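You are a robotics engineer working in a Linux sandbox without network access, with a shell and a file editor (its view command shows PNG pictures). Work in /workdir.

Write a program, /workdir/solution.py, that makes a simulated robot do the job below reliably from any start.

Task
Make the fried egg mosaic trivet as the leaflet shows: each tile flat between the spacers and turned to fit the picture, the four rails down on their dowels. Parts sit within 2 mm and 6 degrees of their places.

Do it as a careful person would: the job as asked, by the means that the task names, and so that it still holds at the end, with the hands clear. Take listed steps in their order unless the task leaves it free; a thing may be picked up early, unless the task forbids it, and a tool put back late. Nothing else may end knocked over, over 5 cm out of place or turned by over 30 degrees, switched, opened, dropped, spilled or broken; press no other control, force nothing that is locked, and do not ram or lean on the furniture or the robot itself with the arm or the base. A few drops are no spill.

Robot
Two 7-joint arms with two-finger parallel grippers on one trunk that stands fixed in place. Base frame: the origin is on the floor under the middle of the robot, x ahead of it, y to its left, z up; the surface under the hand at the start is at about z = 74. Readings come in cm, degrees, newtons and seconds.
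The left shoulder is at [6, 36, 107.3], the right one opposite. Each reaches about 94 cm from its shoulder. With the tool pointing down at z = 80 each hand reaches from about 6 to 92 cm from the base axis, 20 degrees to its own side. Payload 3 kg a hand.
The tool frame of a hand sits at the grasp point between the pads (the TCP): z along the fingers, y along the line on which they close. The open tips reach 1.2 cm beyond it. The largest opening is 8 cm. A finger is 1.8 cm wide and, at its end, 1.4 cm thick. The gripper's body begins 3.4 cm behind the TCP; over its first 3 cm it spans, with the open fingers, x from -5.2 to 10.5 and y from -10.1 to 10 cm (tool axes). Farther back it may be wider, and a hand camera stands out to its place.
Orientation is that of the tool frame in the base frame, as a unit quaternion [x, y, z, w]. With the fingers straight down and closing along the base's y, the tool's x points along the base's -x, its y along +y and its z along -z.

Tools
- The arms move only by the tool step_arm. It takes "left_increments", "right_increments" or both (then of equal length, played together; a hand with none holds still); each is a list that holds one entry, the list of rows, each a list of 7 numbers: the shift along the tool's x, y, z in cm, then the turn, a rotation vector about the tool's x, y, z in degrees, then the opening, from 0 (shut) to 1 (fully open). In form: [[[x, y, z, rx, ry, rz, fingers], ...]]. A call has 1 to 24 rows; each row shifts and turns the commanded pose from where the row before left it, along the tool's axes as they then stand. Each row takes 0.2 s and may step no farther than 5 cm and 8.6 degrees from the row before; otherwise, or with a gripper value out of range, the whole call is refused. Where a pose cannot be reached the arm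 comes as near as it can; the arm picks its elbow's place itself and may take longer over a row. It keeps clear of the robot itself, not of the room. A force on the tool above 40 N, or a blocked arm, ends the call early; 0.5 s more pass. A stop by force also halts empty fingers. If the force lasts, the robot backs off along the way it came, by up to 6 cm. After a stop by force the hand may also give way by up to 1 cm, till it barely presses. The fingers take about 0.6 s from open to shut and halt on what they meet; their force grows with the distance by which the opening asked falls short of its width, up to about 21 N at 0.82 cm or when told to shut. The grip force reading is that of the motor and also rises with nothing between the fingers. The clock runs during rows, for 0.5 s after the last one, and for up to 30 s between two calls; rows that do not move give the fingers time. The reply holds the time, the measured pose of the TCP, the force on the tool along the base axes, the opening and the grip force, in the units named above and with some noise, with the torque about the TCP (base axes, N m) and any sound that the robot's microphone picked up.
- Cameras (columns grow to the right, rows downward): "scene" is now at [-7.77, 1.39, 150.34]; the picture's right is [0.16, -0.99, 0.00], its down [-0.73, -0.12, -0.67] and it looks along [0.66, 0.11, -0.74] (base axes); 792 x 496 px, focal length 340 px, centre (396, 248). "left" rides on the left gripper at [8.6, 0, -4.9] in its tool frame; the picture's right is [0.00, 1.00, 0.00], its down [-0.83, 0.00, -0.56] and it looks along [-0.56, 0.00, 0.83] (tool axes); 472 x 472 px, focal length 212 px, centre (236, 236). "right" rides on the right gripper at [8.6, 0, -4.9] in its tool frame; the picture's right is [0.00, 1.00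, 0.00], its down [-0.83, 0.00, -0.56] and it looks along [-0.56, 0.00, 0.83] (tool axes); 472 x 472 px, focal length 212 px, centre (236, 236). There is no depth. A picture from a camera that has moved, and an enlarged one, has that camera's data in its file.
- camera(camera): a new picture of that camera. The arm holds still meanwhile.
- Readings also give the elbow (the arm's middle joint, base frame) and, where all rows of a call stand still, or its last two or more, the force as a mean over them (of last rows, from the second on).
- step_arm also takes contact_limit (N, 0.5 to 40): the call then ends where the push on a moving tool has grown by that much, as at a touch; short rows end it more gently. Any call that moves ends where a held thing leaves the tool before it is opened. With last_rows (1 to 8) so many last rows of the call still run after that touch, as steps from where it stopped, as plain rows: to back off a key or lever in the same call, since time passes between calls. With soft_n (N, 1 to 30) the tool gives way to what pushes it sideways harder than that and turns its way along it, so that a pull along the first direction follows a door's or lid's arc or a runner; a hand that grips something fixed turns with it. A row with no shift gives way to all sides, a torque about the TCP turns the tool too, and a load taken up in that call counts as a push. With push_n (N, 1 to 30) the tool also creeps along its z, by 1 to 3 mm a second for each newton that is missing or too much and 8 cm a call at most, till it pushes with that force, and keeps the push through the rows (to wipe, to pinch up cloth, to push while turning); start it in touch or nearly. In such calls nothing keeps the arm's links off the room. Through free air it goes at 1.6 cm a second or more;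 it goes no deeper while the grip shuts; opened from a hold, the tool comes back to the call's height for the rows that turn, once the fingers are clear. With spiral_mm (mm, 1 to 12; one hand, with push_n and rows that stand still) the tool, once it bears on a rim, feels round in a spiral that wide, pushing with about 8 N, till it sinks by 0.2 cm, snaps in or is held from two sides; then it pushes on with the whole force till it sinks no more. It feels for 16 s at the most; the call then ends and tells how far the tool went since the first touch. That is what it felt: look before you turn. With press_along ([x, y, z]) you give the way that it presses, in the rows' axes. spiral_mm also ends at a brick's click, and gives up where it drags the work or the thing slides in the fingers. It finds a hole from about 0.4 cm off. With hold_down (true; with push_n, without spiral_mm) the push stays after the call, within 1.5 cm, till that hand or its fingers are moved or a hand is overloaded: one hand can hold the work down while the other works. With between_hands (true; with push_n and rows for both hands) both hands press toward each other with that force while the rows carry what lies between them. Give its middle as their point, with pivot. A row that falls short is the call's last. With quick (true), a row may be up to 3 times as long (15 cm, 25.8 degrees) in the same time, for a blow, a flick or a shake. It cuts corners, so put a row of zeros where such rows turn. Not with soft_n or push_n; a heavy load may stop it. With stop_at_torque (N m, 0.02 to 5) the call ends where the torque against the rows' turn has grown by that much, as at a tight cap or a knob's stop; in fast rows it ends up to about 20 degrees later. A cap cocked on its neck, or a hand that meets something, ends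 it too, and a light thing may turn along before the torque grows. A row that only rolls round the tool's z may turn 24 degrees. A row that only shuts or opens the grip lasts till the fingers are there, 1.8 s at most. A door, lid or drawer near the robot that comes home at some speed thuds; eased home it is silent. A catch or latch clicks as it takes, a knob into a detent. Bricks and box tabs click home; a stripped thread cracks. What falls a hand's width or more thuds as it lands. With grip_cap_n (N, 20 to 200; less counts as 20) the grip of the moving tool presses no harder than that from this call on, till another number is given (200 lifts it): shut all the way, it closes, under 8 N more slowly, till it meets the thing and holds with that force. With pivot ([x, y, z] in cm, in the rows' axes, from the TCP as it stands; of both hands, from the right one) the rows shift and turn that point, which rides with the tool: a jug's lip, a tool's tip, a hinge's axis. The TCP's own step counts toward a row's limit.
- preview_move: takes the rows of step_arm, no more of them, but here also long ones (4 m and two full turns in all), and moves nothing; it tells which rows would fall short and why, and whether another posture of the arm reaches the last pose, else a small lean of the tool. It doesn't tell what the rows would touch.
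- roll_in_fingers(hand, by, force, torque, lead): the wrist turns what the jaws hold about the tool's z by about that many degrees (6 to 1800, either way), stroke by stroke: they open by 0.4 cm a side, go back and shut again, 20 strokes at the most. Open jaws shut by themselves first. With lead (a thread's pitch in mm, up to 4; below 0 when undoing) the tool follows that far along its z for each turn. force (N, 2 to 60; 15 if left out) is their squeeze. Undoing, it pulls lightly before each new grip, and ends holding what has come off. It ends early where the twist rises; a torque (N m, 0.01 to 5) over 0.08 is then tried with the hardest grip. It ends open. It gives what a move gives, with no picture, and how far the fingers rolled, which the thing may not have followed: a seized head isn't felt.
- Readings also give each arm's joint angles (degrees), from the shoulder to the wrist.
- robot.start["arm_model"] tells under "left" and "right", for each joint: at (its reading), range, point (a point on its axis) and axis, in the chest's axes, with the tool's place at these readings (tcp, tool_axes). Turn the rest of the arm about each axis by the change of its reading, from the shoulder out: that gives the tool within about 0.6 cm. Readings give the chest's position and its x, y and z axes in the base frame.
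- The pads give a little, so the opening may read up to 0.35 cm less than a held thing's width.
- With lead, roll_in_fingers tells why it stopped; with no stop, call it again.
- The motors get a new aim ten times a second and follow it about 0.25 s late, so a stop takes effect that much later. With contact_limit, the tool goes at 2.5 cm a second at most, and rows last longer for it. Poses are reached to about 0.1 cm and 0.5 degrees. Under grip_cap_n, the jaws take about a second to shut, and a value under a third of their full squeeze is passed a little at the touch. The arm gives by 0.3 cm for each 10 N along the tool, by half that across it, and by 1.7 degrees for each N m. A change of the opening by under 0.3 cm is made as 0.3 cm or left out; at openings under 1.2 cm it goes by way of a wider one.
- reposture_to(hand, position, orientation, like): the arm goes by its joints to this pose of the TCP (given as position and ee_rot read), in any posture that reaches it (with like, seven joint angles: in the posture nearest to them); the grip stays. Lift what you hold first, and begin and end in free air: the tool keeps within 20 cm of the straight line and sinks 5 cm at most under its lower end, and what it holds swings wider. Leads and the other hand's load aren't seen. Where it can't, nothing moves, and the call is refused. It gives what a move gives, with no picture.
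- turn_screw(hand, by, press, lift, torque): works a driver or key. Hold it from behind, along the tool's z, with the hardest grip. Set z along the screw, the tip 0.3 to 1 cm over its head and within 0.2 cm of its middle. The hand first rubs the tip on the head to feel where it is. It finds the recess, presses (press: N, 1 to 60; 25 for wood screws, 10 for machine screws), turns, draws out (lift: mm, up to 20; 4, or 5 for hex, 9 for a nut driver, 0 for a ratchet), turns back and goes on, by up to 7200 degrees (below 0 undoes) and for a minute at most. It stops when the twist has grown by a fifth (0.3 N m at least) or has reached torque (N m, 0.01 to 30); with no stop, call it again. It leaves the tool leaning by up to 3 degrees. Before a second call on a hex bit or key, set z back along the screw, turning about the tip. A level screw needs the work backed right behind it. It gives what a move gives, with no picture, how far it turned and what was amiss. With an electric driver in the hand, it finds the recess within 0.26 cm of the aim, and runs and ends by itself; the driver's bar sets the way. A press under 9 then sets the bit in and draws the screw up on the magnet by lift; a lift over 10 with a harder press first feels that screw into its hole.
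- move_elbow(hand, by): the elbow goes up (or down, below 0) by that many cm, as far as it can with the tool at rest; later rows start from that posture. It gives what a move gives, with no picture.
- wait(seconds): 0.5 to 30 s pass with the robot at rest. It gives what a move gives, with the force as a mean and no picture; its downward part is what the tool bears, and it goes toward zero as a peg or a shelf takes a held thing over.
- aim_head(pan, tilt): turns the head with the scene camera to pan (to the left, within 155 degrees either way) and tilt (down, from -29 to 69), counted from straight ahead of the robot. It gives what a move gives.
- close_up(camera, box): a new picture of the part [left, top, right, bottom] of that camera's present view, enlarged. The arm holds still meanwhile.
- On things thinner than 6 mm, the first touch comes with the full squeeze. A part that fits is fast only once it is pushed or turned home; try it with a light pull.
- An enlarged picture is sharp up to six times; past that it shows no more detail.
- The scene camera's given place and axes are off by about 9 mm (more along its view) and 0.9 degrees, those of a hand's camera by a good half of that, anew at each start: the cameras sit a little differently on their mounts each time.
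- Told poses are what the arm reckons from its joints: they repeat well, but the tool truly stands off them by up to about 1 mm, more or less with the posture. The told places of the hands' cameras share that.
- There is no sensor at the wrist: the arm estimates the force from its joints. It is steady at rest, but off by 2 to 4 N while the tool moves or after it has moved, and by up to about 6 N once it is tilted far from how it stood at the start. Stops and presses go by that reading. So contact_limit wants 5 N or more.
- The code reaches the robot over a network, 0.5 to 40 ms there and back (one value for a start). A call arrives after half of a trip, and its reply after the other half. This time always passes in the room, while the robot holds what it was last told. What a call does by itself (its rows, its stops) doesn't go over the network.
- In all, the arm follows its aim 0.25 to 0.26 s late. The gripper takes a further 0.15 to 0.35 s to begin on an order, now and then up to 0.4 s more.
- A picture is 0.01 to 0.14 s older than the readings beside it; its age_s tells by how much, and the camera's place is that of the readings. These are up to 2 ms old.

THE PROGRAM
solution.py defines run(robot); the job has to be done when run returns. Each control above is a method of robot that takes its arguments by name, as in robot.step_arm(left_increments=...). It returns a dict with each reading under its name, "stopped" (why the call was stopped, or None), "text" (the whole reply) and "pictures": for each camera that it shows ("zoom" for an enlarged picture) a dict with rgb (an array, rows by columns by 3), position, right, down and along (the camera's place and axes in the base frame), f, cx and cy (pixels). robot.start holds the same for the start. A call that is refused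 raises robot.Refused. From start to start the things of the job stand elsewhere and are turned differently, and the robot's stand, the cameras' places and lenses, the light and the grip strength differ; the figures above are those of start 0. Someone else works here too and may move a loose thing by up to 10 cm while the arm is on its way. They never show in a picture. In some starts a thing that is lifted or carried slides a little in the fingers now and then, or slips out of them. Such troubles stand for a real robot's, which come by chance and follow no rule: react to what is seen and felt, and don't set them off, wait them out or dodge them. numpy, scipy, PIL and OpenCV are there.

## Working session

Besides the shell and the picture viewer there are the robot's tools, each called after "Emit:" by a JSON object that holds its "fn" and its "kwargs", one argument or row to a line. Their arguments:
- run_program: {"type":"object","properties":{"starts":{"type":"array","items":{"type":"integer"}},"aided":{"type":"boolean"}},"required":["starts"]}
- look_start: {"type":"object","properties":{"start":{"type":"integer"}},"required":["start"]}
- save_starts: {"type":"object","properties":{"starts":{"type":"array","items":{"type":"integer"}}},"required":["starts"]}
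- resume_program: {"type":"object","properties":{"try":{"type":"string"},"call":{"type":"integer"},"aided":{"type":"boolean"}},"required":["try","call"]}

Start 0 reads:
time_s: 0.0
left_position: [51.47, 17.39, 102.63]
left_ee_rot: [-0.001, 1.0, 0.0, -0.001]
left_force: [0.0, 0.0, 0.0]
left_moment: [0.0, 0.0, 0.0]
left_width: 8.0
left_grasp_force: 0.1
left_joint angles: [17.4, -6.4, 4.8, 133.1, 0.7, 53.4, 21.8]
left_elbow: [10.21, 34.0, 139.6]
right_position: [61.31, -27.19, 105.32]
right_ee_rot: [-0.003, 1.0, -0.002, 0.0]
right_force: [0.0, 0.0, 0.0]
right_moment: [0.0, 0.0, 0.0]
right_width: 8.0
right_grasp_force: 0.0
right_joint angles: [5.5, 3.1, 3.7, 117.4, -0.4, 59.5, 9.1]
right_elbow: [15.79, -34.48, 138.4]
chest position: [-0.02, 0.01, 107.32]
chest axes: [[1.0, 0.0004, 0.0], [-0.0004, 1.0, 0.0], [0.0, 0.0, 1.0]]
head pan, tilt: [9.2, 47.9]
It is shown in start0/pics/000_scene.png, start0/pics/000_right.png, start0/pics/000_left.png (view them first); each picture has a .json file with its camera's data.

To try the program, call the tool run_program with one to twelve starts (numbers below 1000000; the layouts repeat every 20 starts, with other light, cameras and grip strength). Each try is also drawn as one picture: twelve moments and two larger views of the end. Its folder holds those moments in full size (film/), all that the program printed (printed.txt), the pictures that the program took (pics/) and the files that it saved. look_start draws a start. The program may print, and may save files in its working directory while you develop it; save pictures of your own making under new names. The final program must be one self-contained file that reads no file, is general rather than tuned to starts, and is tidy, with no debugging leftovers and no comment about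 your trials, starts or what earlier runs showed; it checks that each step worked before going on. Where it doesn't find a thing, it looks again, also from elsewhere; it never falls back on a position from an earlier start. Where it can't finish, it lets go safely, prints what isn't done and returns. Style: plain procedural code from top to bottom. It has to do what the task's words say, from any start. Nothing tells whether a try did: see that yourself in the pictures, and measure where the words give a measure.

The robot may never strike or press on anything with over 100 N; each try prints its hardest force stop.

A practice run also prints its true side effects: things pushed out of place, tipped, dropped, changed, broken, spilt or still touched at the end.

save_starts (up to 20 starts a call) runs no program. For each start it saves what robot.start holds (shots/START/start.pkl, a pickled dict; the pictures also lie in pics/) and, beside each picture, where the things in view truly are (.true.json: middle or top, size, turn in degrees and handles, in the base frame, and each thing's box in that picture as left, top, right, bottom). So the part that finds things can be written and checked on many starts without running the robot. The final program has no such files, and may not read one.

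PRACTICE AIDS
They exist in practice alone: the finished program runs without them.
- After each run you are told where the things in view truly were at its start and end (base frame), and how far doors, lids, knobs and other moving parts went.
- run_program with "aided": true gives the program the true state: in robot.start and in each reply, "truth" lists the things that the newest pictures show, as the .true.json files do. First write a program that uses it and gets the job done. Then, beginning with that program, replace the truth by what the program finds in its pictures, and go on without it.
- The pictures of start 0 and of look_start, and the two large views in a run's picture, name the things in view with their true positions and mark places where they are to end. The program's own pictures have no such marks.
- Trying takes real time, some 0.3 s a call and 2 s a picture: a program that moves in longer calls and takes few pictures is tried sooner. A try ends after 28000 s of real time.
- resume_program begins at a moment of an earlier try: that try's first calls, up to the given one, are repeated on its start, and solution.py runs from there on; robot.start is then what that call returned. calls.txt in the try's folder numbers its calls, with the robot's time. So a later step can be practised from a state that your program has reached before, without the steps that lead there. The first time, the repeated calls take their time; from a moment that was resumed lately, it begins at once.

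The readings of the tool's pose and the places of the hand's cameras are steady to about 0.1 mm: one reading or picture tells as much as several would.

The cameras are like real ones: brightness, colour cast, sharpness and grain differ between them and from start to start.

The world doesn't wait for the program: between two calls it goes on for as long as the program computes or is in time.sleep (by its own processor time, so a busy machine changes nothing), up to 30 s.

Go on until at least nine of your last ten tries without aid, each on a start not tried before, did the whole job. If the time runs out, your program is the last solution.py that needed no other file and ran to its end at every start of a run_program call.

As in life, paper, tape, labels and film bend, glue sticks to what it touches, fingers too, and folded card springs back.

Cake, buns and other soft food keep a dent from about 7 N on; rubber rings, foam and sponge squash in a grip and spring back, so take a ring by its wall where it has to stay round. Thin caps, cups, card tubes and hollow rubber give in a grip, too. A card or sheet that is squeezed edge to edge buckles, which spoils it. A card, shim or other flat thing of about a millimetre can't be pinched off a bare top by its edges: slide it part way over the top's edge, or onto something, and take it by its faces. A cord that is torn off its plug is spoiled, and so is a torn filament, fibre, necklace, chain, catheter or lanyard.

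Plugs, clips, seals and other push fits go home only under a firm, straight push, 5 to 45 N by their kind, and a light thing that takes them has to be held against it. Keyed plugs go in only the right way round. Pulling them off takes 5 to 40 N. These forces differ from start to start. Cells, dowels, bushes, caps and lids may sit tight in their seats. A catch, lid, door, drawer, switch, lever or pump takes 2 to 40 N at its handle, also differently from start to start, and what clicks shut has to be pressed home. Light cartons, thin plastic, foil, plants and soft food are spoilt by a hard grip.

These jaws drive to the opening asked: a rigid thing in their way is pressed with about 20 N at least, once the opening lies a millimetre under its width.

```bash
cd /workdir; ls -laR . | head -50; cat start0/pics/*.json; nproc; free -g; python3 -c "import cv2, scipy, numpy; print(cv2.__version__, scipy.__version__, numpy.__version__)"; pip list 2>/dev/null
```

```text
.:
total 16
drwxr-xr-x  4 agent agent 4096 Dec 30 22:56 .
drwxr-xr-x 22 root  root  4096 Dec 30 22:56 ..
drwxr-xr-x  2 agent agent 4096 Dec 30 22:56 pics
drwxr-xr-x  3 agent agent 4096 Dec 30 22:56 start0

./pics:
total 8
drwxr-xr-x 2 agent agent 4096 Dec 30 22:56 .
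drwxr-xr-x 4 agent agent 4096 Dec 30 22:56 ..

./start0:
total 12
drwxr-xr-x 3 agent agent 4096 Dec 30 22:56 .
drwxr-xr-x 4 agent agent 4096 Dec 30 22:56 ..
drwxr-xr-x 2 agent agent 4096 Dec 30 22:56 pics

./start0/pics:
total 1264
drwxr-xr-x 2 agent agent   4096 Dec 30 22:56 .
drwxr-xr-x 3 agent agent   4096 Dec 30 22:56 ..
-rw-r--r-- 1 agent agent    190 Jan  1  1970 000_left.json
-rw-r--r-- 1 agent agent 313652 Jan  1  1970 000_left.png
-rw-r--r-- 1 agent agent    195 Jan  1  1970 000_right.json
-rw-r--r-- 1 agent agent 313052 Jan  1  1970 000_right.png
-rw-r--r-- 1 agent agent    193 Jan  1  1970 000_scene.json
-rw-r--r-- 1 agent agent 641793 Jan  1  1970 000_scene.png
{"position": [42.97, 17.36, 107.59], "right": [-0.0, 1.0, -0.0004], "down": [0.828, 0.0003, 0.5607], "along": [0.5607, -0.0003, -0.828], "f": 212.5, "cx": 236.0, "cy": 236.0, "age_s": 0.022}{"position": [52.7, -27.12, 110.19], "right": [-0.0042, 1.0, -0.0034], "down": [0.8273, 0.0055, 0.5616], "along": [0.5617, -0.0005, -0.8273], "f": 212.5, "cx": 236.0, "cy": 236.0, "age_s": 0.046}{"position": [-7.77, 1.39, 150.34], "right": [0.1596, -0.9872, 0.0], "down": [-0.7328, -0.1185, -0.67], "along": [0.6614, 0.1069, -0.7423], "f": 339.5, "cx": 396.0, "cy": 248.0, "age_s": 0.038}2
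               total        used        free      shared  buff/cache   available
Mem:               3           0           3           0           0           3
Swap:              0           0           0
4.12.0 1.16.1 2.3.5
```

View /workdir/start0/pics/000_scene.png

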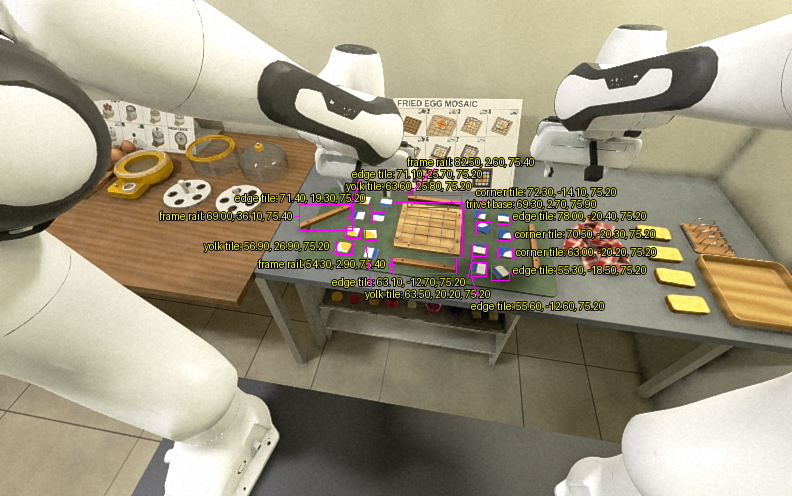

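View /workdir/start0/pics/000_right.png

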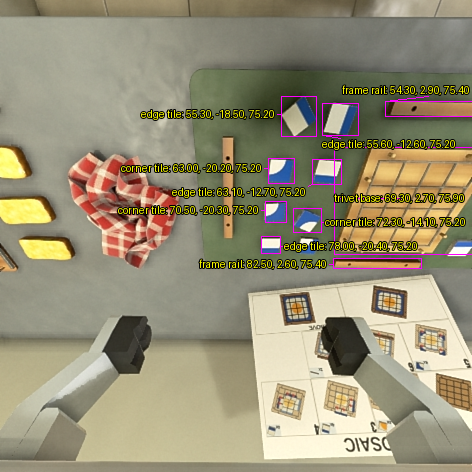

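View /workdir/start0/pics/000_left.png

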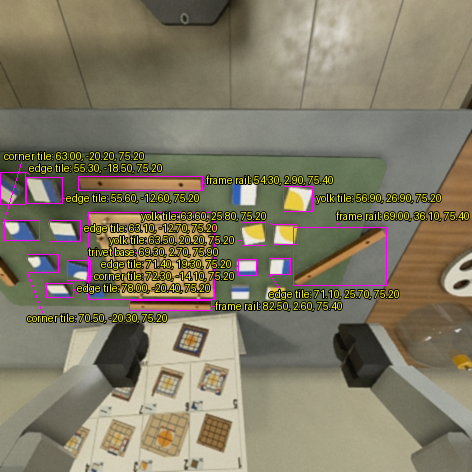

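Emit:
{"fn": "save_starts", "kwargs": {
  "starts": [0,1,2,3,4,5,6,7,8,9,10,11,12,13,14,15,16,17,18,19]
}}

```text
shots/0: start.pkl, pics/000_scene.true.json, pics/000_right.true.json, pics/000_left.true.json
shots/1: start.pkl, pics/000_scene.true.json, pics/000_right.true.json, pics/000_left.true.json
shots/2: start.pkl, pics/000_scene.true.json, pics/000_right.true.json, pics/000_left.true.json
shots/3: start.pkl, pics/000_scene.true.json, pics/000_right.true.json, pics/000_left.true.json
shots/4: start.pkl, pics/000_scene.true.json, pics/000_right.true.json, pics/000_left.true.json
shots/5: start.pkl, pics/000_scene.true.json, pics/000_right.true.json, pics/000_left.true.json
shots/6: start.pkl, pics/000_scene.true.json, pics/000_right.true.json, pics/000_left.true.json
shots/7: start.pkl, pics/000_scene.true.json, pics/000_right.true.json, pics/000_left.true.json
shots/8: start.pkl, pics/000_scene.true.json, pics/000_right.true.json, pics/000_left.true.json
shots/9: start.pkl, pics/000_scene.true.json, pics/000_right.true.json, pics/000_left.true.json
shots/10: start.pkl, pics/000_scene.true.json, pics/000_right.true.json, pics/000_left.true.json
shots/11: start.pkl, pics/000_scene.true.json, pics/000_right.true.json, pics/000_left.true.json
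shots/12: start.pkl, pics/000_scene.true.json, pics/000_right.true.json, pics/000_left.true.json
shots/13: start.pkl, pics/000_scene.true.json, pics/000_right.true.json, pics/000_left.true.json
shots/14: start.pkl, pics/000_scene.true.json, pics/000_right.true.json, pics/000_left.true.json
shots/15: start.pkl, pics/000_scene.true.json, pics/000_right.true.json, pics/000_left.true.json
shots/16: start.pkl, pics/000_scene.true.json, pics/000_right.true.json, pics/000_left.true.json
shots/17: start.pkl, pics/000_scene.true.json, pics/000_right.true.json, pics/000_left.true.json
shots/18: start.pkl, pics/000_scene.true.json, pics/000_right.true.json, pics/000_left.true.json
shots/19: start.pkl, pics/000_scene.true.json, pics/000_right.true.json, pics/000_left.true.json
```

```bash
cd /workdir; ls -la shots/0 shots/0/pics; cat shots/0/pics/000_scene.true.json; echo; python3 -c "
import pickle
d=pickle.load(open('shots/0/start.pkl','rb'))
for k,v in d.items():
    if k=='pictures':
        for c,p in v.items(): print(c,{a:(b.shape if a=='rgb' else b) for a,b in p.items()})
    else: print(k,repr(v))
"
```

```text
shots/0:
total 2476
drwxr-xr-x  3 agent agent    4096 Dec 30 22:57 .
drwxr-xr-x 22 agent agent    4096 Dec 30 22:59 ..
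drwxr-xr-x  2 agent agent    4096 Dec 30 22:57 pics
-rw-r--r--  1 agent agent 2519871 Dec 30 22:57 start.pkl

shots/0/pics:
total 1284
drwxr-xr-x 2 agent agent   4096 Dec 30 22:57 .
drwxr-xr-x 3 agent agent   4096 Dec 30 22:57 ..
-rw-r--r-- 1 agent agent    190 Jan  1  1970 000_left.json
-rw-r--r-- 1 agent agent 304928 Jan  1  1970 000_left.png
-rw-r--r-- 1 agent agent   2581 Jan  1  1970 000_left.true.json
-rw-r--r-- 1 agent agent    195 Jan  1  1970 000_right.json
-rw-r--r-- 1 agent agent 313255 Jan  1  1970 000_right.png
-rw-r--r-- 1 agent agent   2424 Jan  1  1970 000_right.true.json
-rw-r--r-- 1 agent agent    193 Jan  1  1970 000_scene.json
-rw-r--r-- 1 agent agent 659127 Jan  1  1970 000_scene.png
-rw-r--r-- 1 agent agent   2599 Jan  1  1970 000_scene.true.json
{"time_s": 0.0, "things": [{"name": "trivet base", "centre": [69.3, 2.7, 75.9], "size": [19.6, 19.6, 2.3], "yaw": -91.0, "tilt": 0, "foot_top_z": [74.8, 77.1], "box": [393, 202, 462, 257]}, {"name": "yolk tile", "centre": [56.9, 26.9, 75.2], "size": [3.6, 3.6, 0.9], "yaw": 82.0, "tilt": 0, "foot_top_z": [74.8, 75.7], "box": [336, 241, 352, 254]}, {"name": "edge tile", "centre": [71.4, 19.3, 75.2], "size": [3.6, 3.6, 0.9], "yaw": -89.0, "tilt": 0, "foot_top_z": [74.8, 75.7], "box": [372, 212, 385, 223]}, {"name": "edge tile", "centre": [63.1, -12.7, 75.2], "size": [3.6, 3.6, 0.9], "yaw": -95.0, "tilt": 0, "foot_top_z": [74.8, 75.7], "box": [472, 243, 486, 256]}, {"name": "corner tile", "centre": [72.3, -14.1, 75.2], "size": [3.6, 3.6, 0.9], "yaw": 156.0, "tilt": 0, "foot_top_z": [74.8, 75.7], "box": [476, 222, 491, 235]}, {"name": "frame rail", "centre": [54.3, 2.9, 75.4], "size": [17.9, 1.5, 1.3], "yaw": -91.0, "tilt": 0, "foot_top_z": [74.8, 76.1], "box": [392, 257, 456, 273]}, {"name": "yolk tile", "centre":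 [63.6, 25.8, 75.2], "size": [3.6, 3.6, 0.9], "yaw": -92.0, "tilt": 0, "foot_top_z": [74.8, 75.7], "box": [346, 227, 360, 238]}, {"name": "edge tile", "centre": [78.0, -20.4, 75.2], "size": [3.6, 3.6, 0.9], "yaw": -90.0, "tilt": 0, "foot_top_z": [74.8, 75.7], "box": [497, 213, 509, 224]}, {"name": "edge tile", "centre": [71.1, 25.7, 75.2], "size": [3.6, 3.6, 0.9], "yaw": 1.0, "tilt": 0, "foot_top_z": [74.8, 75.7], "box": [352, 211, 365, 221]}, {"name": "corner tile", "centre": [70.5, -20.3, 75.2], "size": [3.6, 3.6, 0.9], "yaw": 4.0, "tilt": 0, "foot_top_z": [74.8, 75.7], "box": [497, 229, 511, 240]}, {"name": "frame rail", "centre": [82.5, 2.6, 75.4], "size": [17.9, 1.5, 1.3], "yaw": -91.0, "tilt": 0, "foot_top_z": [74.8, 76.1], "box": [407, 195, 461, 207]}, {"name": "yolk tile", "centre": [63.5, 20.2, 75.2], "size": [3.6, 3.6, 0.9], "yaw": -76.0, "tilt": 0, "foot_top_z": [74.8, 75.7], "box": [365, 229, 377, 240]}, {"name": "edge tile", "centre": [55.3, -18.5, 75.2], "size": [3.6, 3.6, 0.9], "yaw": 39.0, "tilt": 0, "foot_top_z": [74.8, 75.7], "box": [491, 265, 509, 280]}, {"name": "edge tile", "centre": [55.6, -12.6, 75.2], "size": [3.6, 3.6, 0.9], "yaw": -7.0, "tilt": 0, "foot_top_z": [74.8, 75.7], "box": [471, 262, 486, 276]}, {"name": "corner tile", "centre": [63.0, -20.2, 75.2], "size": [3.6, 3.6, 0.9], "yaw": -2.0, "tilt": 0, "foot_top_z": [74.8, 75.7], "box": [498, 247, 512, 259]}, {"name": "frame rail", "centre": [69.0, 36.1, 75.4], "size": [17.9, 1.5, 1.3], "yaw": 133.0, "tilt": 0, "foot_top_z": [74.8, 76.1], "box": [299, 204, 352, 230]}]}
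stopped None
text 'time_s: 0.0\nleft_position: [51.47, 17.39, 102.63]\nleft_ee_rot: [-0.001, 1.0, 0.0, -0.001]\nleft_force: [0.0, 0.0, 0.0]\nleft_moment: [0.0, 0.0, 0.0]\nleft_width: 8.0\nleft_grasp_force: 0.1\nleft_joint angles: [17.4, -6.4, 4.8, 133.1, 0.7, 53.4, 21.8]\nleft_elbow: [10.21, 34.0, 139.6]\nright_position: [61.31, -27.19, 105.32]\nright_ee_rot: [-0.003, 1.0, -0.002, 0.0]\nright_force: [0.0, 0.0, 0.0]\nright_moment: [0.0, 0.0, 0.0]\nright_width: 8.0\nright_grasp_force: 0.0\nright_joint angles: [5.5, 3.1, 3.7, 117.4, -0.4, 59.5, 9.1]\nright_elbow: [15.79, -34.48, 138.4]\nchest position: [-0.02, 0.01, 107.32]\nchest axes: [[1.0, 0.0004, 0.0], [-0.0004, 1.0, 0.0], [0.0, 0.0, 1.0]]\nhead pan, tilt: [9.2, 47.9]'
time_s 0.0
left_position [51.47, 17.39, 102.63]
left_ee_rot [-0.001, 1.0, 0.0, -0.001]
left_force [0.0, 0.0, 0.0]
left_moment [0.0, 0.0, 0.0]
left_width 8.0
left_grasp_force 0.1
left_joint angles [17.4, -6.4, 4.8, 133.1, 0.7, 53.4, 21.8]
left_elbow [10.21, 34.0, 139.6]
right_position [61.31, -27.19, 105.32]
right_ee_rot [-0.003, 1.0, -0.002, 0.0]
right_force [0.0, 0.0, 0.0]
right_moment [0.0, 0.0, 0.0]
right_width 8.0
right_grasp_force 0.0
right_joint angles [5.5, 3.1, 3.7, 117.4, -0.4, 59.5, 9.1]
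right_elbow [15.79, -34.48, 138.4]
chest position [-0.02, 0.01, 107.32]
chest axes [[1.0, 0.0004, 0.0], [-0.0004, 1.0, 0.0], [0.0, 0.0, 1.0]]
head pan, tilt [9.2, 47.9]
scene {'position': array([ -7.77,   1.39, 150.34]), 'right': array([ 0.1596, -0.9872,  0.    ]), 'down': array([-0.7328, -0.1185, -0.67  ]), 'along': array([ 0.6614,  0.1069, -0.7423]), 'f': 339.5, 'cx': 396.0, 'cy': 248.0, 'age_s': 0.038, 'rgb': (496, 792, 3)}
right {'position': array([ 52.7 , -27.12, 110.19]), 'right': array([-0.0042,  1.    , -0.0034]), 'down': array([0.8273, 0.0055, 0.5616]), 'along': array([ 5.617e-01, -5.000e-04, -8.273e-01]), 'f': 212.5, 'cx': 236.0, 'cy': 236.0, 'age_s': 0.046, 'rgb': (472, 472, 3)}
left {'position': array([ 42.97,  17.36, 107.59]), 'right': array([-0.e+00,  1.e+00, -4.e-04]), 'down': array([8.280e-01, 3.000e-04, 5.607e-01]), 'along': array([ 5.607e-01, -3.000e-04, -8.280e-01]), 'f': 212.5, 'cx': 236.0, 'cy': 236.0, 'age_s': 0.022, 'rgb': (472, 472, 3)}
arm_model {'left': {'at': [17.44, -6.45, 4.77, 133.06, 0.68, 53.43, 21.83], 'range': [[-164.0, 164.0], [-99.0, 99.0], [-164.0, 164.0], [6.0, 174.0], [-164.0, 164.0], [-33.0, 179.0], [-209.0, 119.0]], 'point': [[6.0, 36.0, 0.0], [6.0, 36.0, 0.0], [2.61, 37.06, 31.4], [10.2, 33.96, 32.32], [43.35, 20.61, 16.03], [43.35, 20.61, 16.03], [51.51, 17.35, 5.32]], 'axis': [[0.0, 0.0, -1.0], [0.2997, 0.954, 0.0], [0.1072, -0.0337, -0.9937], [0.3775, 0.926, 0.0093], [-0.7452, 0.2978, 0.5967], [0.371, 0.9287, -0.0002], [0.0012, -0.0003, 1.0]], 'slides': [False, False, False, False, False, False, False], 'tcp': [51.5, 17.35, -4.68], 'tool_axes': [[-1.0, -0.0009, 0.0012], [-0.0009, 1.0, 0.0003], [-0.0012, 0.0003, -1.0]]}, 'right': {'at': [5.48, 3.09, 3.66, 117.43, -0.41, 59.53, 9.06], 'range': [[-164.0, 164.0], [-99.0, 99.0], [-164.0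, 164.0], [6.0, 174.0], [-164.0, 164.0], [-33.0, 179.0], [-209.0, 119.0]], 'point': [[6.0, -36.0, 0.0], [6.0, -36.0, 0.0], [7.7, -35.84, 31.55], [15.83, -34.53, 31.11], [52.62, -28.57, 18.72], [52.62, -28.57, 18.72], [61.3, -27.17, 8.01]], 'axis': [[0.0, 0.0, 1.0], [-0.0954, 0.9954, 0.0], [0.0537, 0.0051, 0.9985], [-0.1588, 0.9873, 0.0034], [0.8503, 0.1385, -0.5077], [-0.1624, 0.9867, -0.0027], [-0.0003, -0.0028, -1.0]], 'slides': [False, False, False, False, False, False, False], 'tcp': [61.3, -27.2, -1.99], 'tool_axes': [[-1.0, -0.005, 0.0004], [-0.005, 1.0, -0.0028], [-0.0003, -0.0028, -1.0]]}}
```

```bash
cd /workdir; mkdir -p tmp; python3 -c "
import pickle, numpy as np, cv2
from PIL import Image
ims=[]
for s in range(20):
    d=pickle.load(open(f'shots/{s}/start.pkl','rb'))
    ims.append(d['pictures']['scene']['rgb'])
    print(s,d['left_position'],d['right_position'],d['head pan, tilt'],d['chest position'],d['pictures']['scene']['f'],d['pictures']['left']['f'],d['pictures']['right']['f'], d['left_ee_rot'], d['right_ee_rot'])
for k in range(0,20,4):
    Image.fromarray(np.vstack([np.hstack(ims[k:k+2]),np.hstack(ims[k+2:k+4])])).save(f'tmp/sc{k}.png')
"; python3 - <<'E'
import json
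for s in range(20):
    T={}
    for c in ['scene','left','right']:
        for t in json.load(open(f'/workdir/shots/{s}/pics/000_{c}.true.json'))['things']:
            T[(t['name'],tuple(t['centre']))]=t
    print('== ',s,len(T))
    for k,t in sorted(T.items()):
        if 'tile' not in t['name']: print('  ',t['name'],t['centre'],t['size'],t['yaw'],t['tilt'],t['foot_top_z'])
    print('   ', [(t['name'][0],t['centre'][0],t['centre'][1],int(t['yaw'])) for k,t in sorted(T.items()) if 'tile' in t['name']], set(tuple(t['size']) for t in T.values() if 'tile' in t['name']),set(t['tilt'] for t in T.values()))
E
```

```text
0 [51.47, 17.39, 102.63] [61.31, -27.19, 105.32] [9.2, 47.9] [-0.02, 0.01, 107.32] 339.5 212.5 212.5 [-0.001, 1.0, 0.0, -0.001] [-0.003, 1.0, -0.002, 0.0]
1 [52.08, 20.71, 98.93] [56.49, -25.45, 103.23] [6.7, 48.4] [0.01, -0.0, 107.31] 329.7 212.5 212.5 [0.0, 1.0, 0.0, 0.0] [-0.001, 1.0, 0.0, 0.0]
2 [53.37, 25.63, 101.65] [61.9, -32.63, 100.65] [2.8, 49.4] [0.02, 0.0, 107.3] 374.0 212.5 212.5 [0.001, 1.0, 0.0, 0.0] [0.0, 1.0, 0.0, 0.001]
3 [52.59, 13.78, 106.6] [53.57, -36.27, 101.44] [0.0, 49.6] [-0.0, 0.0, 107.29] 354.6 212.5 212.5 [0.0, 1.0, 0.0, 0.0] [-0.001, 1.0, 0.0, 0.0]
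4 [59.42, 31.72, 105.44] [68.91, -12.15, 108.69] [3.9, 44.3] [-0.03, 0.0, 107.31] 333.6 212.5 212.5 [0.0, 1.0, 0.0, 0.0] [0.0, 1.0, 0.0, 0.0]
5 [56.96, 38.02, 100.7] [61.48, -15.97, 106.76] [17.7, 54.1] [-0.01, -0.0, 107.3] 331.0 212.5 212.5 [0.0, 1.0, 0.0, 0.0] [0.0, 1.0, 0.0, 0.0]
6 [45.76, 31.94, 104.78] [49.68, -14.61, 108.9] [6.3, 49.4] [0.01, 0.0, 107.31] 341.6 212.5 212.5 [0.0, 1.0, 0.0, 0.0] [-0.001, 1.0, 0.0, 0.0]
7 [47.12, 27.74, 99.83] [64.28, -15.96, 107.91] [13.9, 49.5] [-0.0, 0.01, 107.3] 330.0 212.5 212.5 [-0.001, 1.0, 0.0, 0.0] [-0.001, 1.0, 0.0, 0.0]
8 [57.65, 29.46, 103.12] [57.09, -32.74, 102.11] [-2.4, 50.6] [-0.01, 0.01, 107.32] 297.9 212.5 212.5 [0.0, 1.0, 0.0, 0.0] [0.0, 1.0, 0.0, 0.0]
9 [48.21, 21.41, 108.46] [58.08, -22.51, 100.5] [8.2, 48.0] [0.01, -0.02, 107.31] 300.4 212.5 212.5 [-0.001, 1.0, 0.0, 0.0] [0.0, 1.0, 0.0, 0.0]
10 [49.02, 18.35, 105.19] [56.67, -27.62, 104.7] [-4.6, 52.2] [-0.01, -0.0, 107.31] 302.0 212.5 212.5 [0.0, 1.0, 0.0, 0.0] [-0.001, 1.0, 0.0, 0.0]
11 [52.94, 43.41, 99.19] [48.12, -6.15, 99.13] [14.2, 49.9] [-0.0, -0.0, 107.3] 400.7 212.5 212.5 [0.001, 1.0, 0.0, 0.0] [0.0, 1.0, 0.0, 0.0]
12 [46.82, 28.97, 99.65] [56.78, -10.94, 99.79] [13.4, 50.4] [-0.01, 0.0, 107.29] 304.2 212.5 212.5 [-0.001, 1.0, 0.0, 0.0] [-0.002, 1.0, 0.0, 0.0]
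13 [61.91, 20.58, 103.77] [56.43, -23.64, 101.25] [-1.5, 45.9] [0.01, 0.02, 107.32] 364.9 212.5 212.5 [-0.001, 1.0, 0.0, 0.0] [0.002, 1.0, 0.0, 0.001]
14 [45.71, 23.52, 101.31] [65.71, -23.29, 99.37] [-1.3, 46.8] [0.0, -0.0, 107.29] 327.6 212.5 212.5 [-0.001, 1.0, 0.0, 0.0] [-0.001, 1.0, 0.0, 0.0]
15 [46.14, 30.05, 109.18] [55.19, -18.97, 107.13] [1.1, 51.0] [-0.01, 0.0, 107.28] 366.8 212.5 212.5 [-0.001, 1.0, 0.0, 0.0] [0.0, 1.0, 0.0, 0.0]
16 [50.67, 19.33, 101.13] [48.69, -23.8, 106.95] [4.6, 52.0] [0.01, 0.01, 107.33] 315.4 212.5 212.5 [-0.001, 1.0, 0.001, -0.001] [-0.001, 1.0, 0.0, 0.0]
17 [51.75, 38.54, 103.36] [50.1, -13.88, 103.78] [13.6, 48.2] [0.0, 0.0, 107.3] 356.7 212.5 212.5 [0.0, 1.0, 0.0, -0.001] [0.0, 1.0, 0.001, -0.001]
18 [64.02, 15.54, 98.93] [61.11, -33.01, 105.08] [-0.2, 47.9] [0.0, 0.02, 107.29] 410.6 212.5 212.5 [0.0, 1.0, 0.0, 0.0] [0.0, 1.0, 0.0, 0.001]
19 [46.14, 35.48, 108.8] [64.44, -10.67, 109.05] [13.4, 49.5] [0.0, -0.01, 107.3] 381.2 212.5 212.5 [0.0, 1.0, 0.0, 0.0] [0.0, 1.0, 0.0, 0.0]
==  0 16
   frame rail [54.3, 2.9, 75.4] [17.9, 1.5, 1.3] -91.0 0 [74.8, 76.1]
   frame rail [69.0, 36.1, 75.4] [17.9, 1.5, 1.3] 133.0 0 [74.8, 76.1]
   frame rail [82.5, 2.6, 75.4] [17.9, 1.5, 1.3] -91.0 0 [74.8, 76.1]
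   trivet base [69.3, 2.7, 75.9] [19.6, 19.6, 2.3] -91.0 0 [74.8, 77.1]
    [('c', 63.0, -20.2, -2), ('c', 70.5, -20.3, 4), ('c', 72.3, -14.1, 156), ('e', 55.3, -18.5, 39), ('e', 55.6, -12.6, -7), ('e', 63.1, -12.7, -95), ('e', 71.1, 25.7, 1), ('e', 71.4, 19.3, -89), ('e', 78.0, -20.4, -90), ('y', 56.9, 26.9, 82), ('y', 63.5, 20.2, -76), ('y', 63.6, 25.8, -92)] {(3.6, 3.6, 0.9)} {0}
==  1 16
   frame rail [51.2, 1.1, 75.4] [17.9, 1.5, 1.3] -90.0 0 [74.8, 76.1]
   frame rail [64.0, 32.6, 75.4] [17.9, 1.5, 1.3] 0.0 0 [74.8, 76.1]
   frame rail [79.4, 1.3, 75.4] [17.9, 1.5, 1.3] -90.0 0 [74.8, 76.1]
   trivet base [66.2, 1.2, 75.9] [19.6, 19.6, 2.3] -90.0 0 [74.8, 77.1]
    [('c', 60.4, -21.9, -1), ('c', 67.8, -14.3, 4), ('c', 67.9, -21.8, 5), ('e', 52.8, -14.4, -5), ('e', 52.9, -21.9, 178), ('e', 60.3, -14.4, -93), ('e', 66.1, 15.0, -92), ('e', 67.6, 24.2, 2), ('e', 75.4, -21.8, -89), ('y', 52.6, 24.1, -90), ('y', 60.1, 16.6, 86), ('y', 60.1, 24.1, -91)] {(3.6, 3.6, 0.9)} {0}
==  2 16
   frame rail [42.7, 3.4, 75.4] [17.9, 1.5, 1.3] -90.0 0 [74.8, 76.1]
   frame rail [55.9, 34.8, 75.4] [17.9, 1.5, 1.3] 0.0 0 [74.8, 76.1]
   frame rail [70.6, 4.8, 75.4] [17.9, 1.5, 1.3] -92.0 0 [74.8, 76.1]
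   trivet base [57.7, 3.3, 75.9] [19.6, 19.6, 2.3] -90.0 0 [74.8, 77.1]
    [('c', 51.6, -19.7, -2), ('c', 59.1, -19.7, 5), ('c', 61.0, -10.8, -103), ('e', 44.1, -19.6, 177), ('e', 45.4, -12.5, -156), ('e', 51.6, -12.2, -94), ('e', 59.3, 18.8, 177), ('e', 59.3, 26.3, 1), ('e', 66.6, -19.8, -89), ('y', 44.3, 26.4, -91), ('y', 51.8, 26.3, -91), ('y', 53.7, 18.4, -20)] {(3.6, 3.6, 0.9)} {0}
==  3 16
   frame rail [46.1, -3.0, 75.4] [17.9, 1.5, 1.3] -91.0 0 [74.8, 76.1]
   frame rail [59.6, 28.3, 75.4] [17.9, 1.5, 1.3] -1.0 0 [74.8, 76.1]
   frame rail [74.3, -3.4, 75.4] [17.9, 1.5, 1.3] -91.0 0 [74.8, 76.1]
   trivet base [61.1, -3.2, 75.9] [19.6, 19.6, 2.3] -91.0 0 [74.8, 77.1]
    [('c', 54.8, -26.1, -2), ('c', 62.3, -26.2, 4), ('c', 62.4, -18.7, 3), ('e', 46.2, -24.8, -160), ('e', 47.4, -18.5, -7), ('e', 54.9, -18.6, -95), ('e', 62.8, 12.3, 176), ('e', 62.9, 19.8, 0), ('e', 69.8, -26.3, -90), ('y', 47.9, 20.0, -91), ('y', 53.8, 14.1, 75), ('y', 55.4, 19.9, -92)] {(3.6, 3.6, 0.9)} {0}
==  4 16
   frame rail [57.4, 13.7, 75.4] [17.9, 1.5, 1.3] -93.0 0 [74.8, 76.1]
   frame rail [71.9, 44.6, 75.4] [17.9, 1.5, 1.3] -3.0 0 [74.8, 76.1]
   frame rail [85.6, 12.4, 75.4] [17.9, 1.5, 1.3] -93.0 0 [74.8, 76.1]
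   trivet base [72.4, 13.0, 75.9] [19.6, 19.6, 2.3] -93.0 0 [74.8, 77.1]
    [('c', 65.3, -9.7, -4), ('c', 72.8, -10.0, 2), ('c', 73.1, -2.6, 1), ('e', 57.8, -9.3, 175), ('e', 59.2, -1.1, 25), ('e', 65.6, -2.2, -97), ('e', 74.6, 28.4, 174), ('e', 75.0, 35.9, -2), ('e', 80.3, -10.4, -92), ('y', 60.0, 36.6, -93), ('y', 67.1, 28.8, 83), ('y', 67.5, 36.3, -94)] {(3.6, 3.6, 0.9)} {0}
==  5 16
   frame rail [36.8, 14.4, 75.4] [17.9, 1.5, 1.3] -92.0 0 [74.8, 76.1]
   frame rail [51.0, 45.4, 75.4] [17.9, 1.5, 1.3] -2.0 0 [74.8, 76.1]
   frame rail [65.0, 13.3, 75.4] [17.9, 1.5, 1.3] -92.0 0 [74.8, 76.1]
   trivet base [51.8, 13.8, 75.9] [19.6, 19.6, 2.3] -92.0 0 [74.8, 77.1]
    [('c', 44.9, -8.9, -3), ('c', 52.4, -9.2, 3), ('c', 52.7, -1.7, 2), ('e', 37.4, -8.7, 175), ('e', 37.7, -1.2, -8), ('e', 45.2, -1.5, -96), ('e', 53.9, 29.2, 175), ('e', 55.4, 34.8, -76), ('e', 59.9, -9.5, -91), ('y', 38.4, 35.7, 4), ('y', 46.4, 28.3, -172), ('y', 46.7, 37.0, -93)] {(3.6, 3.6, 0.9)} {0}
==  6 16
   frame rail [42.9, 10.4, 75.4] [17.9, 1.5, 1.3] -89.0 0 [74.8, 76.1]
   frame rail [55.6, 42.0, 75.4] [17.9, 1.5, 1.3] 1.0 0 [74.8, 76.1]
   frame rail [71.1, 10.7, 75.4] [17.9, 1.5, 1.3] -89.0 0 [74.8, 76.1]
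   trivet base [57.9, 10.5, 75.9] [19.6, 19.6, 2.3] -89.0 0 [74.8, 77.1]
    [('c', 52.2, -12.5, -1), ('c', 59.6, -4.9, 4), ('c', 59.7, -12.4, 6), ('e', 44.6, -5.1, -5), ('e', 45.9, -12.6, 73), ('e', 53.1, -3.2, -70), ('e', 59.3, 26.1, 178), ('e', 60.7, 35.5, 35), ('e', 67.2, -12.4, -88), ('y', 44.2, 33.4, -90), ('y', 51.7, 33.5, -90), ('y', 51.8, 26.0, 86)] {(3.6, 3.6, 0.9)} {0}
==  7 16
   frame rail [43.9, 14.5, 75.4] [17.9, 1.5, 1.3] -91.0 0 [74.8, 76.1]
   frame rail [57.4, 45.8, 75.4] [17.9, 1.5, 1.3] -1.0 0 [74.8, 76.1]
   frame rail [72.1, 14.1, 75.4] [17.9, 1.5, 1.3] -91.0 0 [74.8, 76.1]
   trivet base [58.9, 14.3, 75.9] [19.6, 19.6, 2.3] -91.0 0 [74.8, 77.1]
    [('c', 52.6, -8.7, -2), ('c', 60.2, -1.3, 3), ('c', 61.5, -10.0, 55), ('e', 45.1, -8.5, 177), ('e', 45.3, -1.9, 92), ('e', 52.7, -1.2, -95), ('e', 60.7, 29.7, 176), ('e', 60.8, 37.2, 0), ('e', 67.6, -8.9, -90), ('y', 46.6, 37.1, 57), ('y', 53.2, 29.8, 85), ('y', 53.3, 37.3, -92)] {(3.6, 3.6, 0.9)} {0}
==  8 16
   frame rail [42.6, 1.2, 75.4] [17.9, 1.5, 1.3] -87.0 0 [74.8, 76.1]
   frame rail [53.7, 33.4, 75.4] [17.9, 1.5, 1.3] 3.0 0 [74.8, 76.1]
   frame rail [70.8, 2.8, 75.4] [17.9, 1.5, 1.3] -87.0 0 [74.8, 76.1]
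   trivet base [57.6, 2.1, 75.9] [19.6, 19.6, 2.3] -87.0 0 [74.8, 77.1]
    [('c', 54.7, -21.6, -155), ('c', 60.0, -13.3, 7), ('c', 60.4, -20.8, 8), ('e', 45.0, -14.2, -2), ('e', 45.5, -21.7, -179), ('e', 52.5, -13.8, -90), ('e', 57.7, 25.1, 5), ('e', 60.1, 16.8, -58), ('e', 67.1, -19.3, -6), ('y', 42.8, 24.2, -87), ('y', 50.2, 24.7, -88), ('y', 50.7, 17.2, 89)] {(3.6, 3.6, 0.9)} {0}
==  9 16
   frame rail [52.3, 5.0, 75.4] [17.9, 1.5, 1.3] -92.0 0 [74.8, 76.1]
   frame rail [66.2, 36.2, 75.4] [17.9, 1.5, 1.3] -2.0 0 [74.8, 76.1]
   frame rail [80.5, 4.3, 75.4] [17.9, 1.5, 1.3] -92.0 0 [74.8, 76.1]
   trivet base [67.3, 4.6, 75.9] [19.6, 19.6, 2.3] -92.0 0 [74.8, 77.1]
    [('c', 60.7, -18.2, -3), ('c', 68.2, -18.4, 3), ('c', 68.4, -10.9, 2), ('e', 52.6, -16.5, -124), ('e', 54.0, -8.8, -79), ('e', 61.7, -10.0, 173), ('e', 69.3, 20.1, 176), ('e', 69.5, 27.6, 0), ('e', 75.7, -17.2, 114), ('y', 54.9, 30.0, 125), ('y', 61.8, 20.3, 84), ('y', 62.0, 27.8, -92)] {(3.6, 3.6, 0.9)} {0}
==  10 16
   frame rail [41.8, 3.2, 75.4] [17.9, 1.5, 1.3] -90.0 0 [74.8, 76.1]
   frame rail [55.0, 34.6, 75.4] [17.9, 1.5, 1.3] 0.0 0 [74.8, 76.1]
   frame rail [70.0, 3.0, 75.4] [17.9, 1.5, 1.3] -90.0 0 [74.8, 76.1]
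   trivet base [56.8, 3.1, 75.9] [19.6, 19.6, 2.3] -90.0 0 [74.8, 77.1]
    [('c', 50.4, -18.4, 110), ('c', 58.1, -19.9, 5), ('c', 58.2, -12.4, 3), ('e', 43.1, -19.8, 177), ('e', 44.7, -11.0, 72), ('e', 50.7, -12.3, -94), ('e', 56.6, 27.6, 8), ('e', 58.4, 18.6, 177), ('e', 65.6, -19.9, -89), ('y', 43.4, 26.2, -91), ('y', 50.9, 26.2, -91), ('y', 52.8, 17.3, 113)] {(3.6, 3.6, 0.9)} {0}
==  11 16
   frame rail [42.0, 16.1, 75.4] [17.9, 1.5, 1.3] -90.0 0 [74.8, 76.1]
   frame rail [54.8, 47.6, 75.4] [17.9, 1.5, 1.3] 0.0 0 [74.8, 76.1]
   frame rail [70.2, 16.2, 75.4] [17.9, 1.5, 1.3] -90.0 0 [74.8, 76.1]
   trivet base [57.0, 16.1, 75.9] [19.6, 19.6, 2.3] -90.0 0 [74.8, 77.1]
    [('c', 51.0, -6.9, -1), ('c', 58.5, -6.9, 5), ('c', 58.5, 0.6, 4), ('e', 43.5, -6.9, 178), ('e', 43.5, 0.6, -6), ('e', 51.0, 0.6, -94), ('e', 57.0, 37.7, 152), ('e', 59.1, 29.9, 67), ('e', 66.0, -6.8, -89), ('y', 43.0, 37.2, -32), ('y', 50.9, 31.6, 86), ('y', 50.9, 39.1, -91)] {(3.6, 3.6, 0.9)} {0}
==  12 16
   frame rail [43.1, 14.6, 75.4] [17.9, 1.5, 1.3] -94.0 0 [74.8, 76.1]
   frame rail [58.2, 45.2, 75.4] [17.9, 1.5, 1.3] -4.0 0 [74.8, 76.1]
   frame rail [71.3, 12.8, 75.4] [17.9, 1.5, 1.3] -94.0 0 [74.8, 76.1]
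   trivet base [58.1, 13.7, 75.9] [19.6, 19.6, 2.3] -94.0 0 [74.8, 77.1]
    [('c', 52.5, -8.1, -111), ('c', 58.1, -9.4, 1), ('c', 58.6, -1.9, 0), ('e', 43.1, -7.5, -175), ('e', 43.6, -0.9, -10), ('e', 51.1, -1.4, -98), ('e', 61.1, 36.5, -2), ('e', 61.6, 28.9, 28), ('e', 63.9, -10.1, -15), ('y', 46.0, 36.1, -91), ('y', 53.1, 29.5, 82), ('y', 53.6, 37.0, -95)] {(3.6, 3.6, 0.9)} {0}
==  13 16
   frame rail [53.8, -1.2, 75.4] [17.9, 1.5, 1.3] -87.0 0 [74.8, 76.1]
   frame rail [65.3, 30.8, 75.4] [17.9, 1.5, 1.3] 3.0 0 [74.8, 76.1]
   frame rail [82.0, 0.1, 75.4] [17.9, 1.5, 1.3] -87.0 0 [74.8, 76.1]
   trivet base [68.8, -0.5, 75.9] [19.6, 19.6, 2.3] -87.0 0 [74.8, 77.1]
    [('c', 63.8, -23.8, 1), ('c', 71.0, -15.9, 6), ('c', 71.3, -23.4, 8), ('e', 56.0, -16.6, -3), ('e', 58.3, -25.1, -148), ('e', 62.3, -16.1, -160), ('e', 69.2, 22.5, 4), ('e', 69.6, 15.0, 180), ('e', 78.8, -23.1, -86), ('y', 54.2, 21.8, -88), ('y', 61.7, 22.2, -88), ('y', 62.8, 16.2, -27)] {(3.6, 3.6, 0.9)} {0}
==  14 16
   frame rail [51.8, 4.8, 75.4] [17.9, 1.5, 1.3] -90.0 0 [74.8, 76.1]
   frame rail [64.9, 36.3, 75.4] [17.9, 1.5, 1.3] 0.0 0 [74.8, 76.1]
   frame rail [80.0, 4.7, 75.4] [17.9, 1.5, 1.3] -90.0 0 [74.8, 76.1]
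   trivet base [66.8, 4.7, 75.9] [19.6, 19.6, 2.3] -90.0 0 [74.8, 77.1]
    [('c', 60.6, -18.2, -2), ('c', 66.7, -17.6, 84), ('c', 68.2, -10.8, 3), ('e', 53.1, -18.2, 177), ('e', 53.2, -10.7, -6), ('e', 60.7, -10.7, -94), ('e', 68.3, 20.2, 177), ('e', 68.4, 27.7, 1), ('e', 75.6, -18.3, -89), ('y', 53.4, 27.8, -91), ('y', 59.3, 26.0, 81), ('y', 60.8, 20.3, 85)] {(3.6, 3.6, 0.9)} {0}
==  15 16
   frame rail [41.4, 8.7, 75.4] [17.9, 1.5, 1.3] -91.0 0 [74.8, 76.1]
   frame rail [54.8, 40.0, 75.4] [17.9, 1.5, 1.3] -1.0 0 [74.8, 76.1]
   frame rail [69.6, 8.3, 75.4] [17.9, 1.5, 1.3] -91.0 0 [74.8, 76.1]
   trivet base [56.4, 8.5, 75.9] [19.6, 19.6, 2.3] -91.0 0 [74.8, 77.1]
    [('c', 50.1, -14.5, -2), ('c', 57.6, -14.6, 4), ('c', 57.7, -7.1, 3), ('e', 42.6, -14.4, 177), ('e', 42.7, -6.9, -7), ('e', 50.3, -7.9, -15), ('e', 58.1, 23.9, 176), ('e', 59.7, 29.5, -16), ('e', 65.1, -14.7, -90), ('y', 43.2, 31.6, -91), ('y', 50.6, 24.0, 85), ('y', 51.9, 29.9, 150)] {(3.6, 3.6, 0.9)} {0}
==  16 16
   frame rail [41.7, -1.9, 75.4] [17.9, 1.5, 1.3] -91.0 0 [74.8, 76.1]
   frame rail [55.3, 29.4, 75.4] [17.9, 1.5, 1.3] -1.0 0 [74.8, 76.1]
   frame rail [71.5, -1.9, 75.4] [17.9, 1.5, 1.3] -80.0 0 [74.8, 76.1]
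   trivet base [56.7, -2.1, 75.9] [19.6, 19.6, 2.3] -91.0 0 [74.8, 77.1]
    [('c', 50.2, -25.0, -2), ('c', 57.7, -25.2, 4), ('c', 57.9, -17.7, 3), ('e', 42.9, -17.4, -7), ('e', 44.4, -23.5, 122), ('e', 50.4, -17.5, -95), ('e', 58.5, 13.3, 176), ('e', 59.4, 22.1, -64), ('e', 65.2, -25.3, -90), ('y', 43.6, 21.1, -91), ('y', 51.0, 13.5, 85), ('y', 51.1, 21.0, -92)] {(3.6, 3.6, 0.9)} {0}
==  17 16
   frame rail [47.5, 14.5, 75.4] [17.9, 1.5, 1.3] -93.0 0 [74.8, 76.1]
   frame rail [61.9, 45.4, 75.4] [17.9, 1.5, 1.3] -3.0 0 [74.8, 76.1]
   frame rail [75.7, 13.3, 75.4] [17.9, 1.5, 1.3] -93.0 0 [74.8, 76.1]
   trivet base [62.5, 13.8, 75.9] [19.6, 19.6, 2.3] -93.0 0 [74.8, 77.1]
    [('c', 56.8, -10.1, -6), ('c', 61.9, -0.9, -158), ('c', 63.0, -9.2, 2), ('e', 48.3, -1.0, -8), ('e', 49.2, -9.8, -25), ('e', 55.8, -1.4, -96), ('e', 63.2, 36.7, 112), ('e', 64.7, 29.3, 175), ('e', 70.5, -9.5, -91), ('y', 50.3, 39.4, 146), ('y', 57.2, 29.6, 83), ('y', 57.5, 37.1, -93)] {(3.6, 3.6, 0.9)} {0}
==  18 16
   frame rail [47.4, -3.9, 75.4] [17.9, 1.5, 1.3] -89.0 0 [74.8, 76.1]
   frame rail [59.7, 27.9, 75.4] [17.9, 1.5, 1.3] 1.0 0 [74.8, 76.1]
   frame rail [75.6, -3.3, 75.4] [17.9, 1.5, 1.3] -89.0 0 [74.8, 76.1]
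   trivet base [62.4, -3.6, 75.9] [19.6, 19.6, 2.3] -89.0 0 [74.8, 77.1]
    [('c', 58.1, -25.8, -2), ('c', 64.2, -19.0, 5), ('c', 64.4, -26.5, 6), ('e', 49.1, -17.8, -84), ('e', 49.4, -26.9, 179), ('e', 56.7, -19.2, -93), ('e', 63.4, 19.5, 2), ('e', 63.5, 12.0, 178), ('e', 71.9, -26.4, -88), ('y', 48.4, 19.1, -89), ('y', 55.9, 19.3, -90), ('y', 56.0, 11.8, 87)] {(3.6, 3.6, 0.9)} {0}
==  19 16
   frame rail [42.7, 12.0, 75.4] [17.9, 1.5, 1.3] -87.0 0 [74.8, 76.1]
   frame rail [54.0, 44.1, 75.4] [17.9, 1.5, 1.3] 3.0 0 [74.8, 76.1]
   frame rail [70.9, 13.5, 75.4] [17.9, 1.5, 1.3] -87.0 0 [74.8, 76.1]
   trivet base [57.7, 12.8, 75.9] [19.6, 19.6, 2.3] -87.0 0 [74.8, 77.1]
    [('c', 52.9, -10.5, 2), ('c', 60.0, -2.6, 7), ('c', 60.4, -10.1, 8), ('e', 45.0, -3.4, -3), ('e', 46.9, -11.1, 107), ('e', 52.5, -3.0, -91), ('e', 58.0, 35.8, 4), ('e', 58.4, 28.3, -180), ('e', 67.1, -8.9, -45), ('y', 43.0, 35.0, -87), ('y', 50.5, 35.4, -88), ('y', 50.9, 27.9, 89)] {(3.6, 3.6, 0.9)} {0}
```

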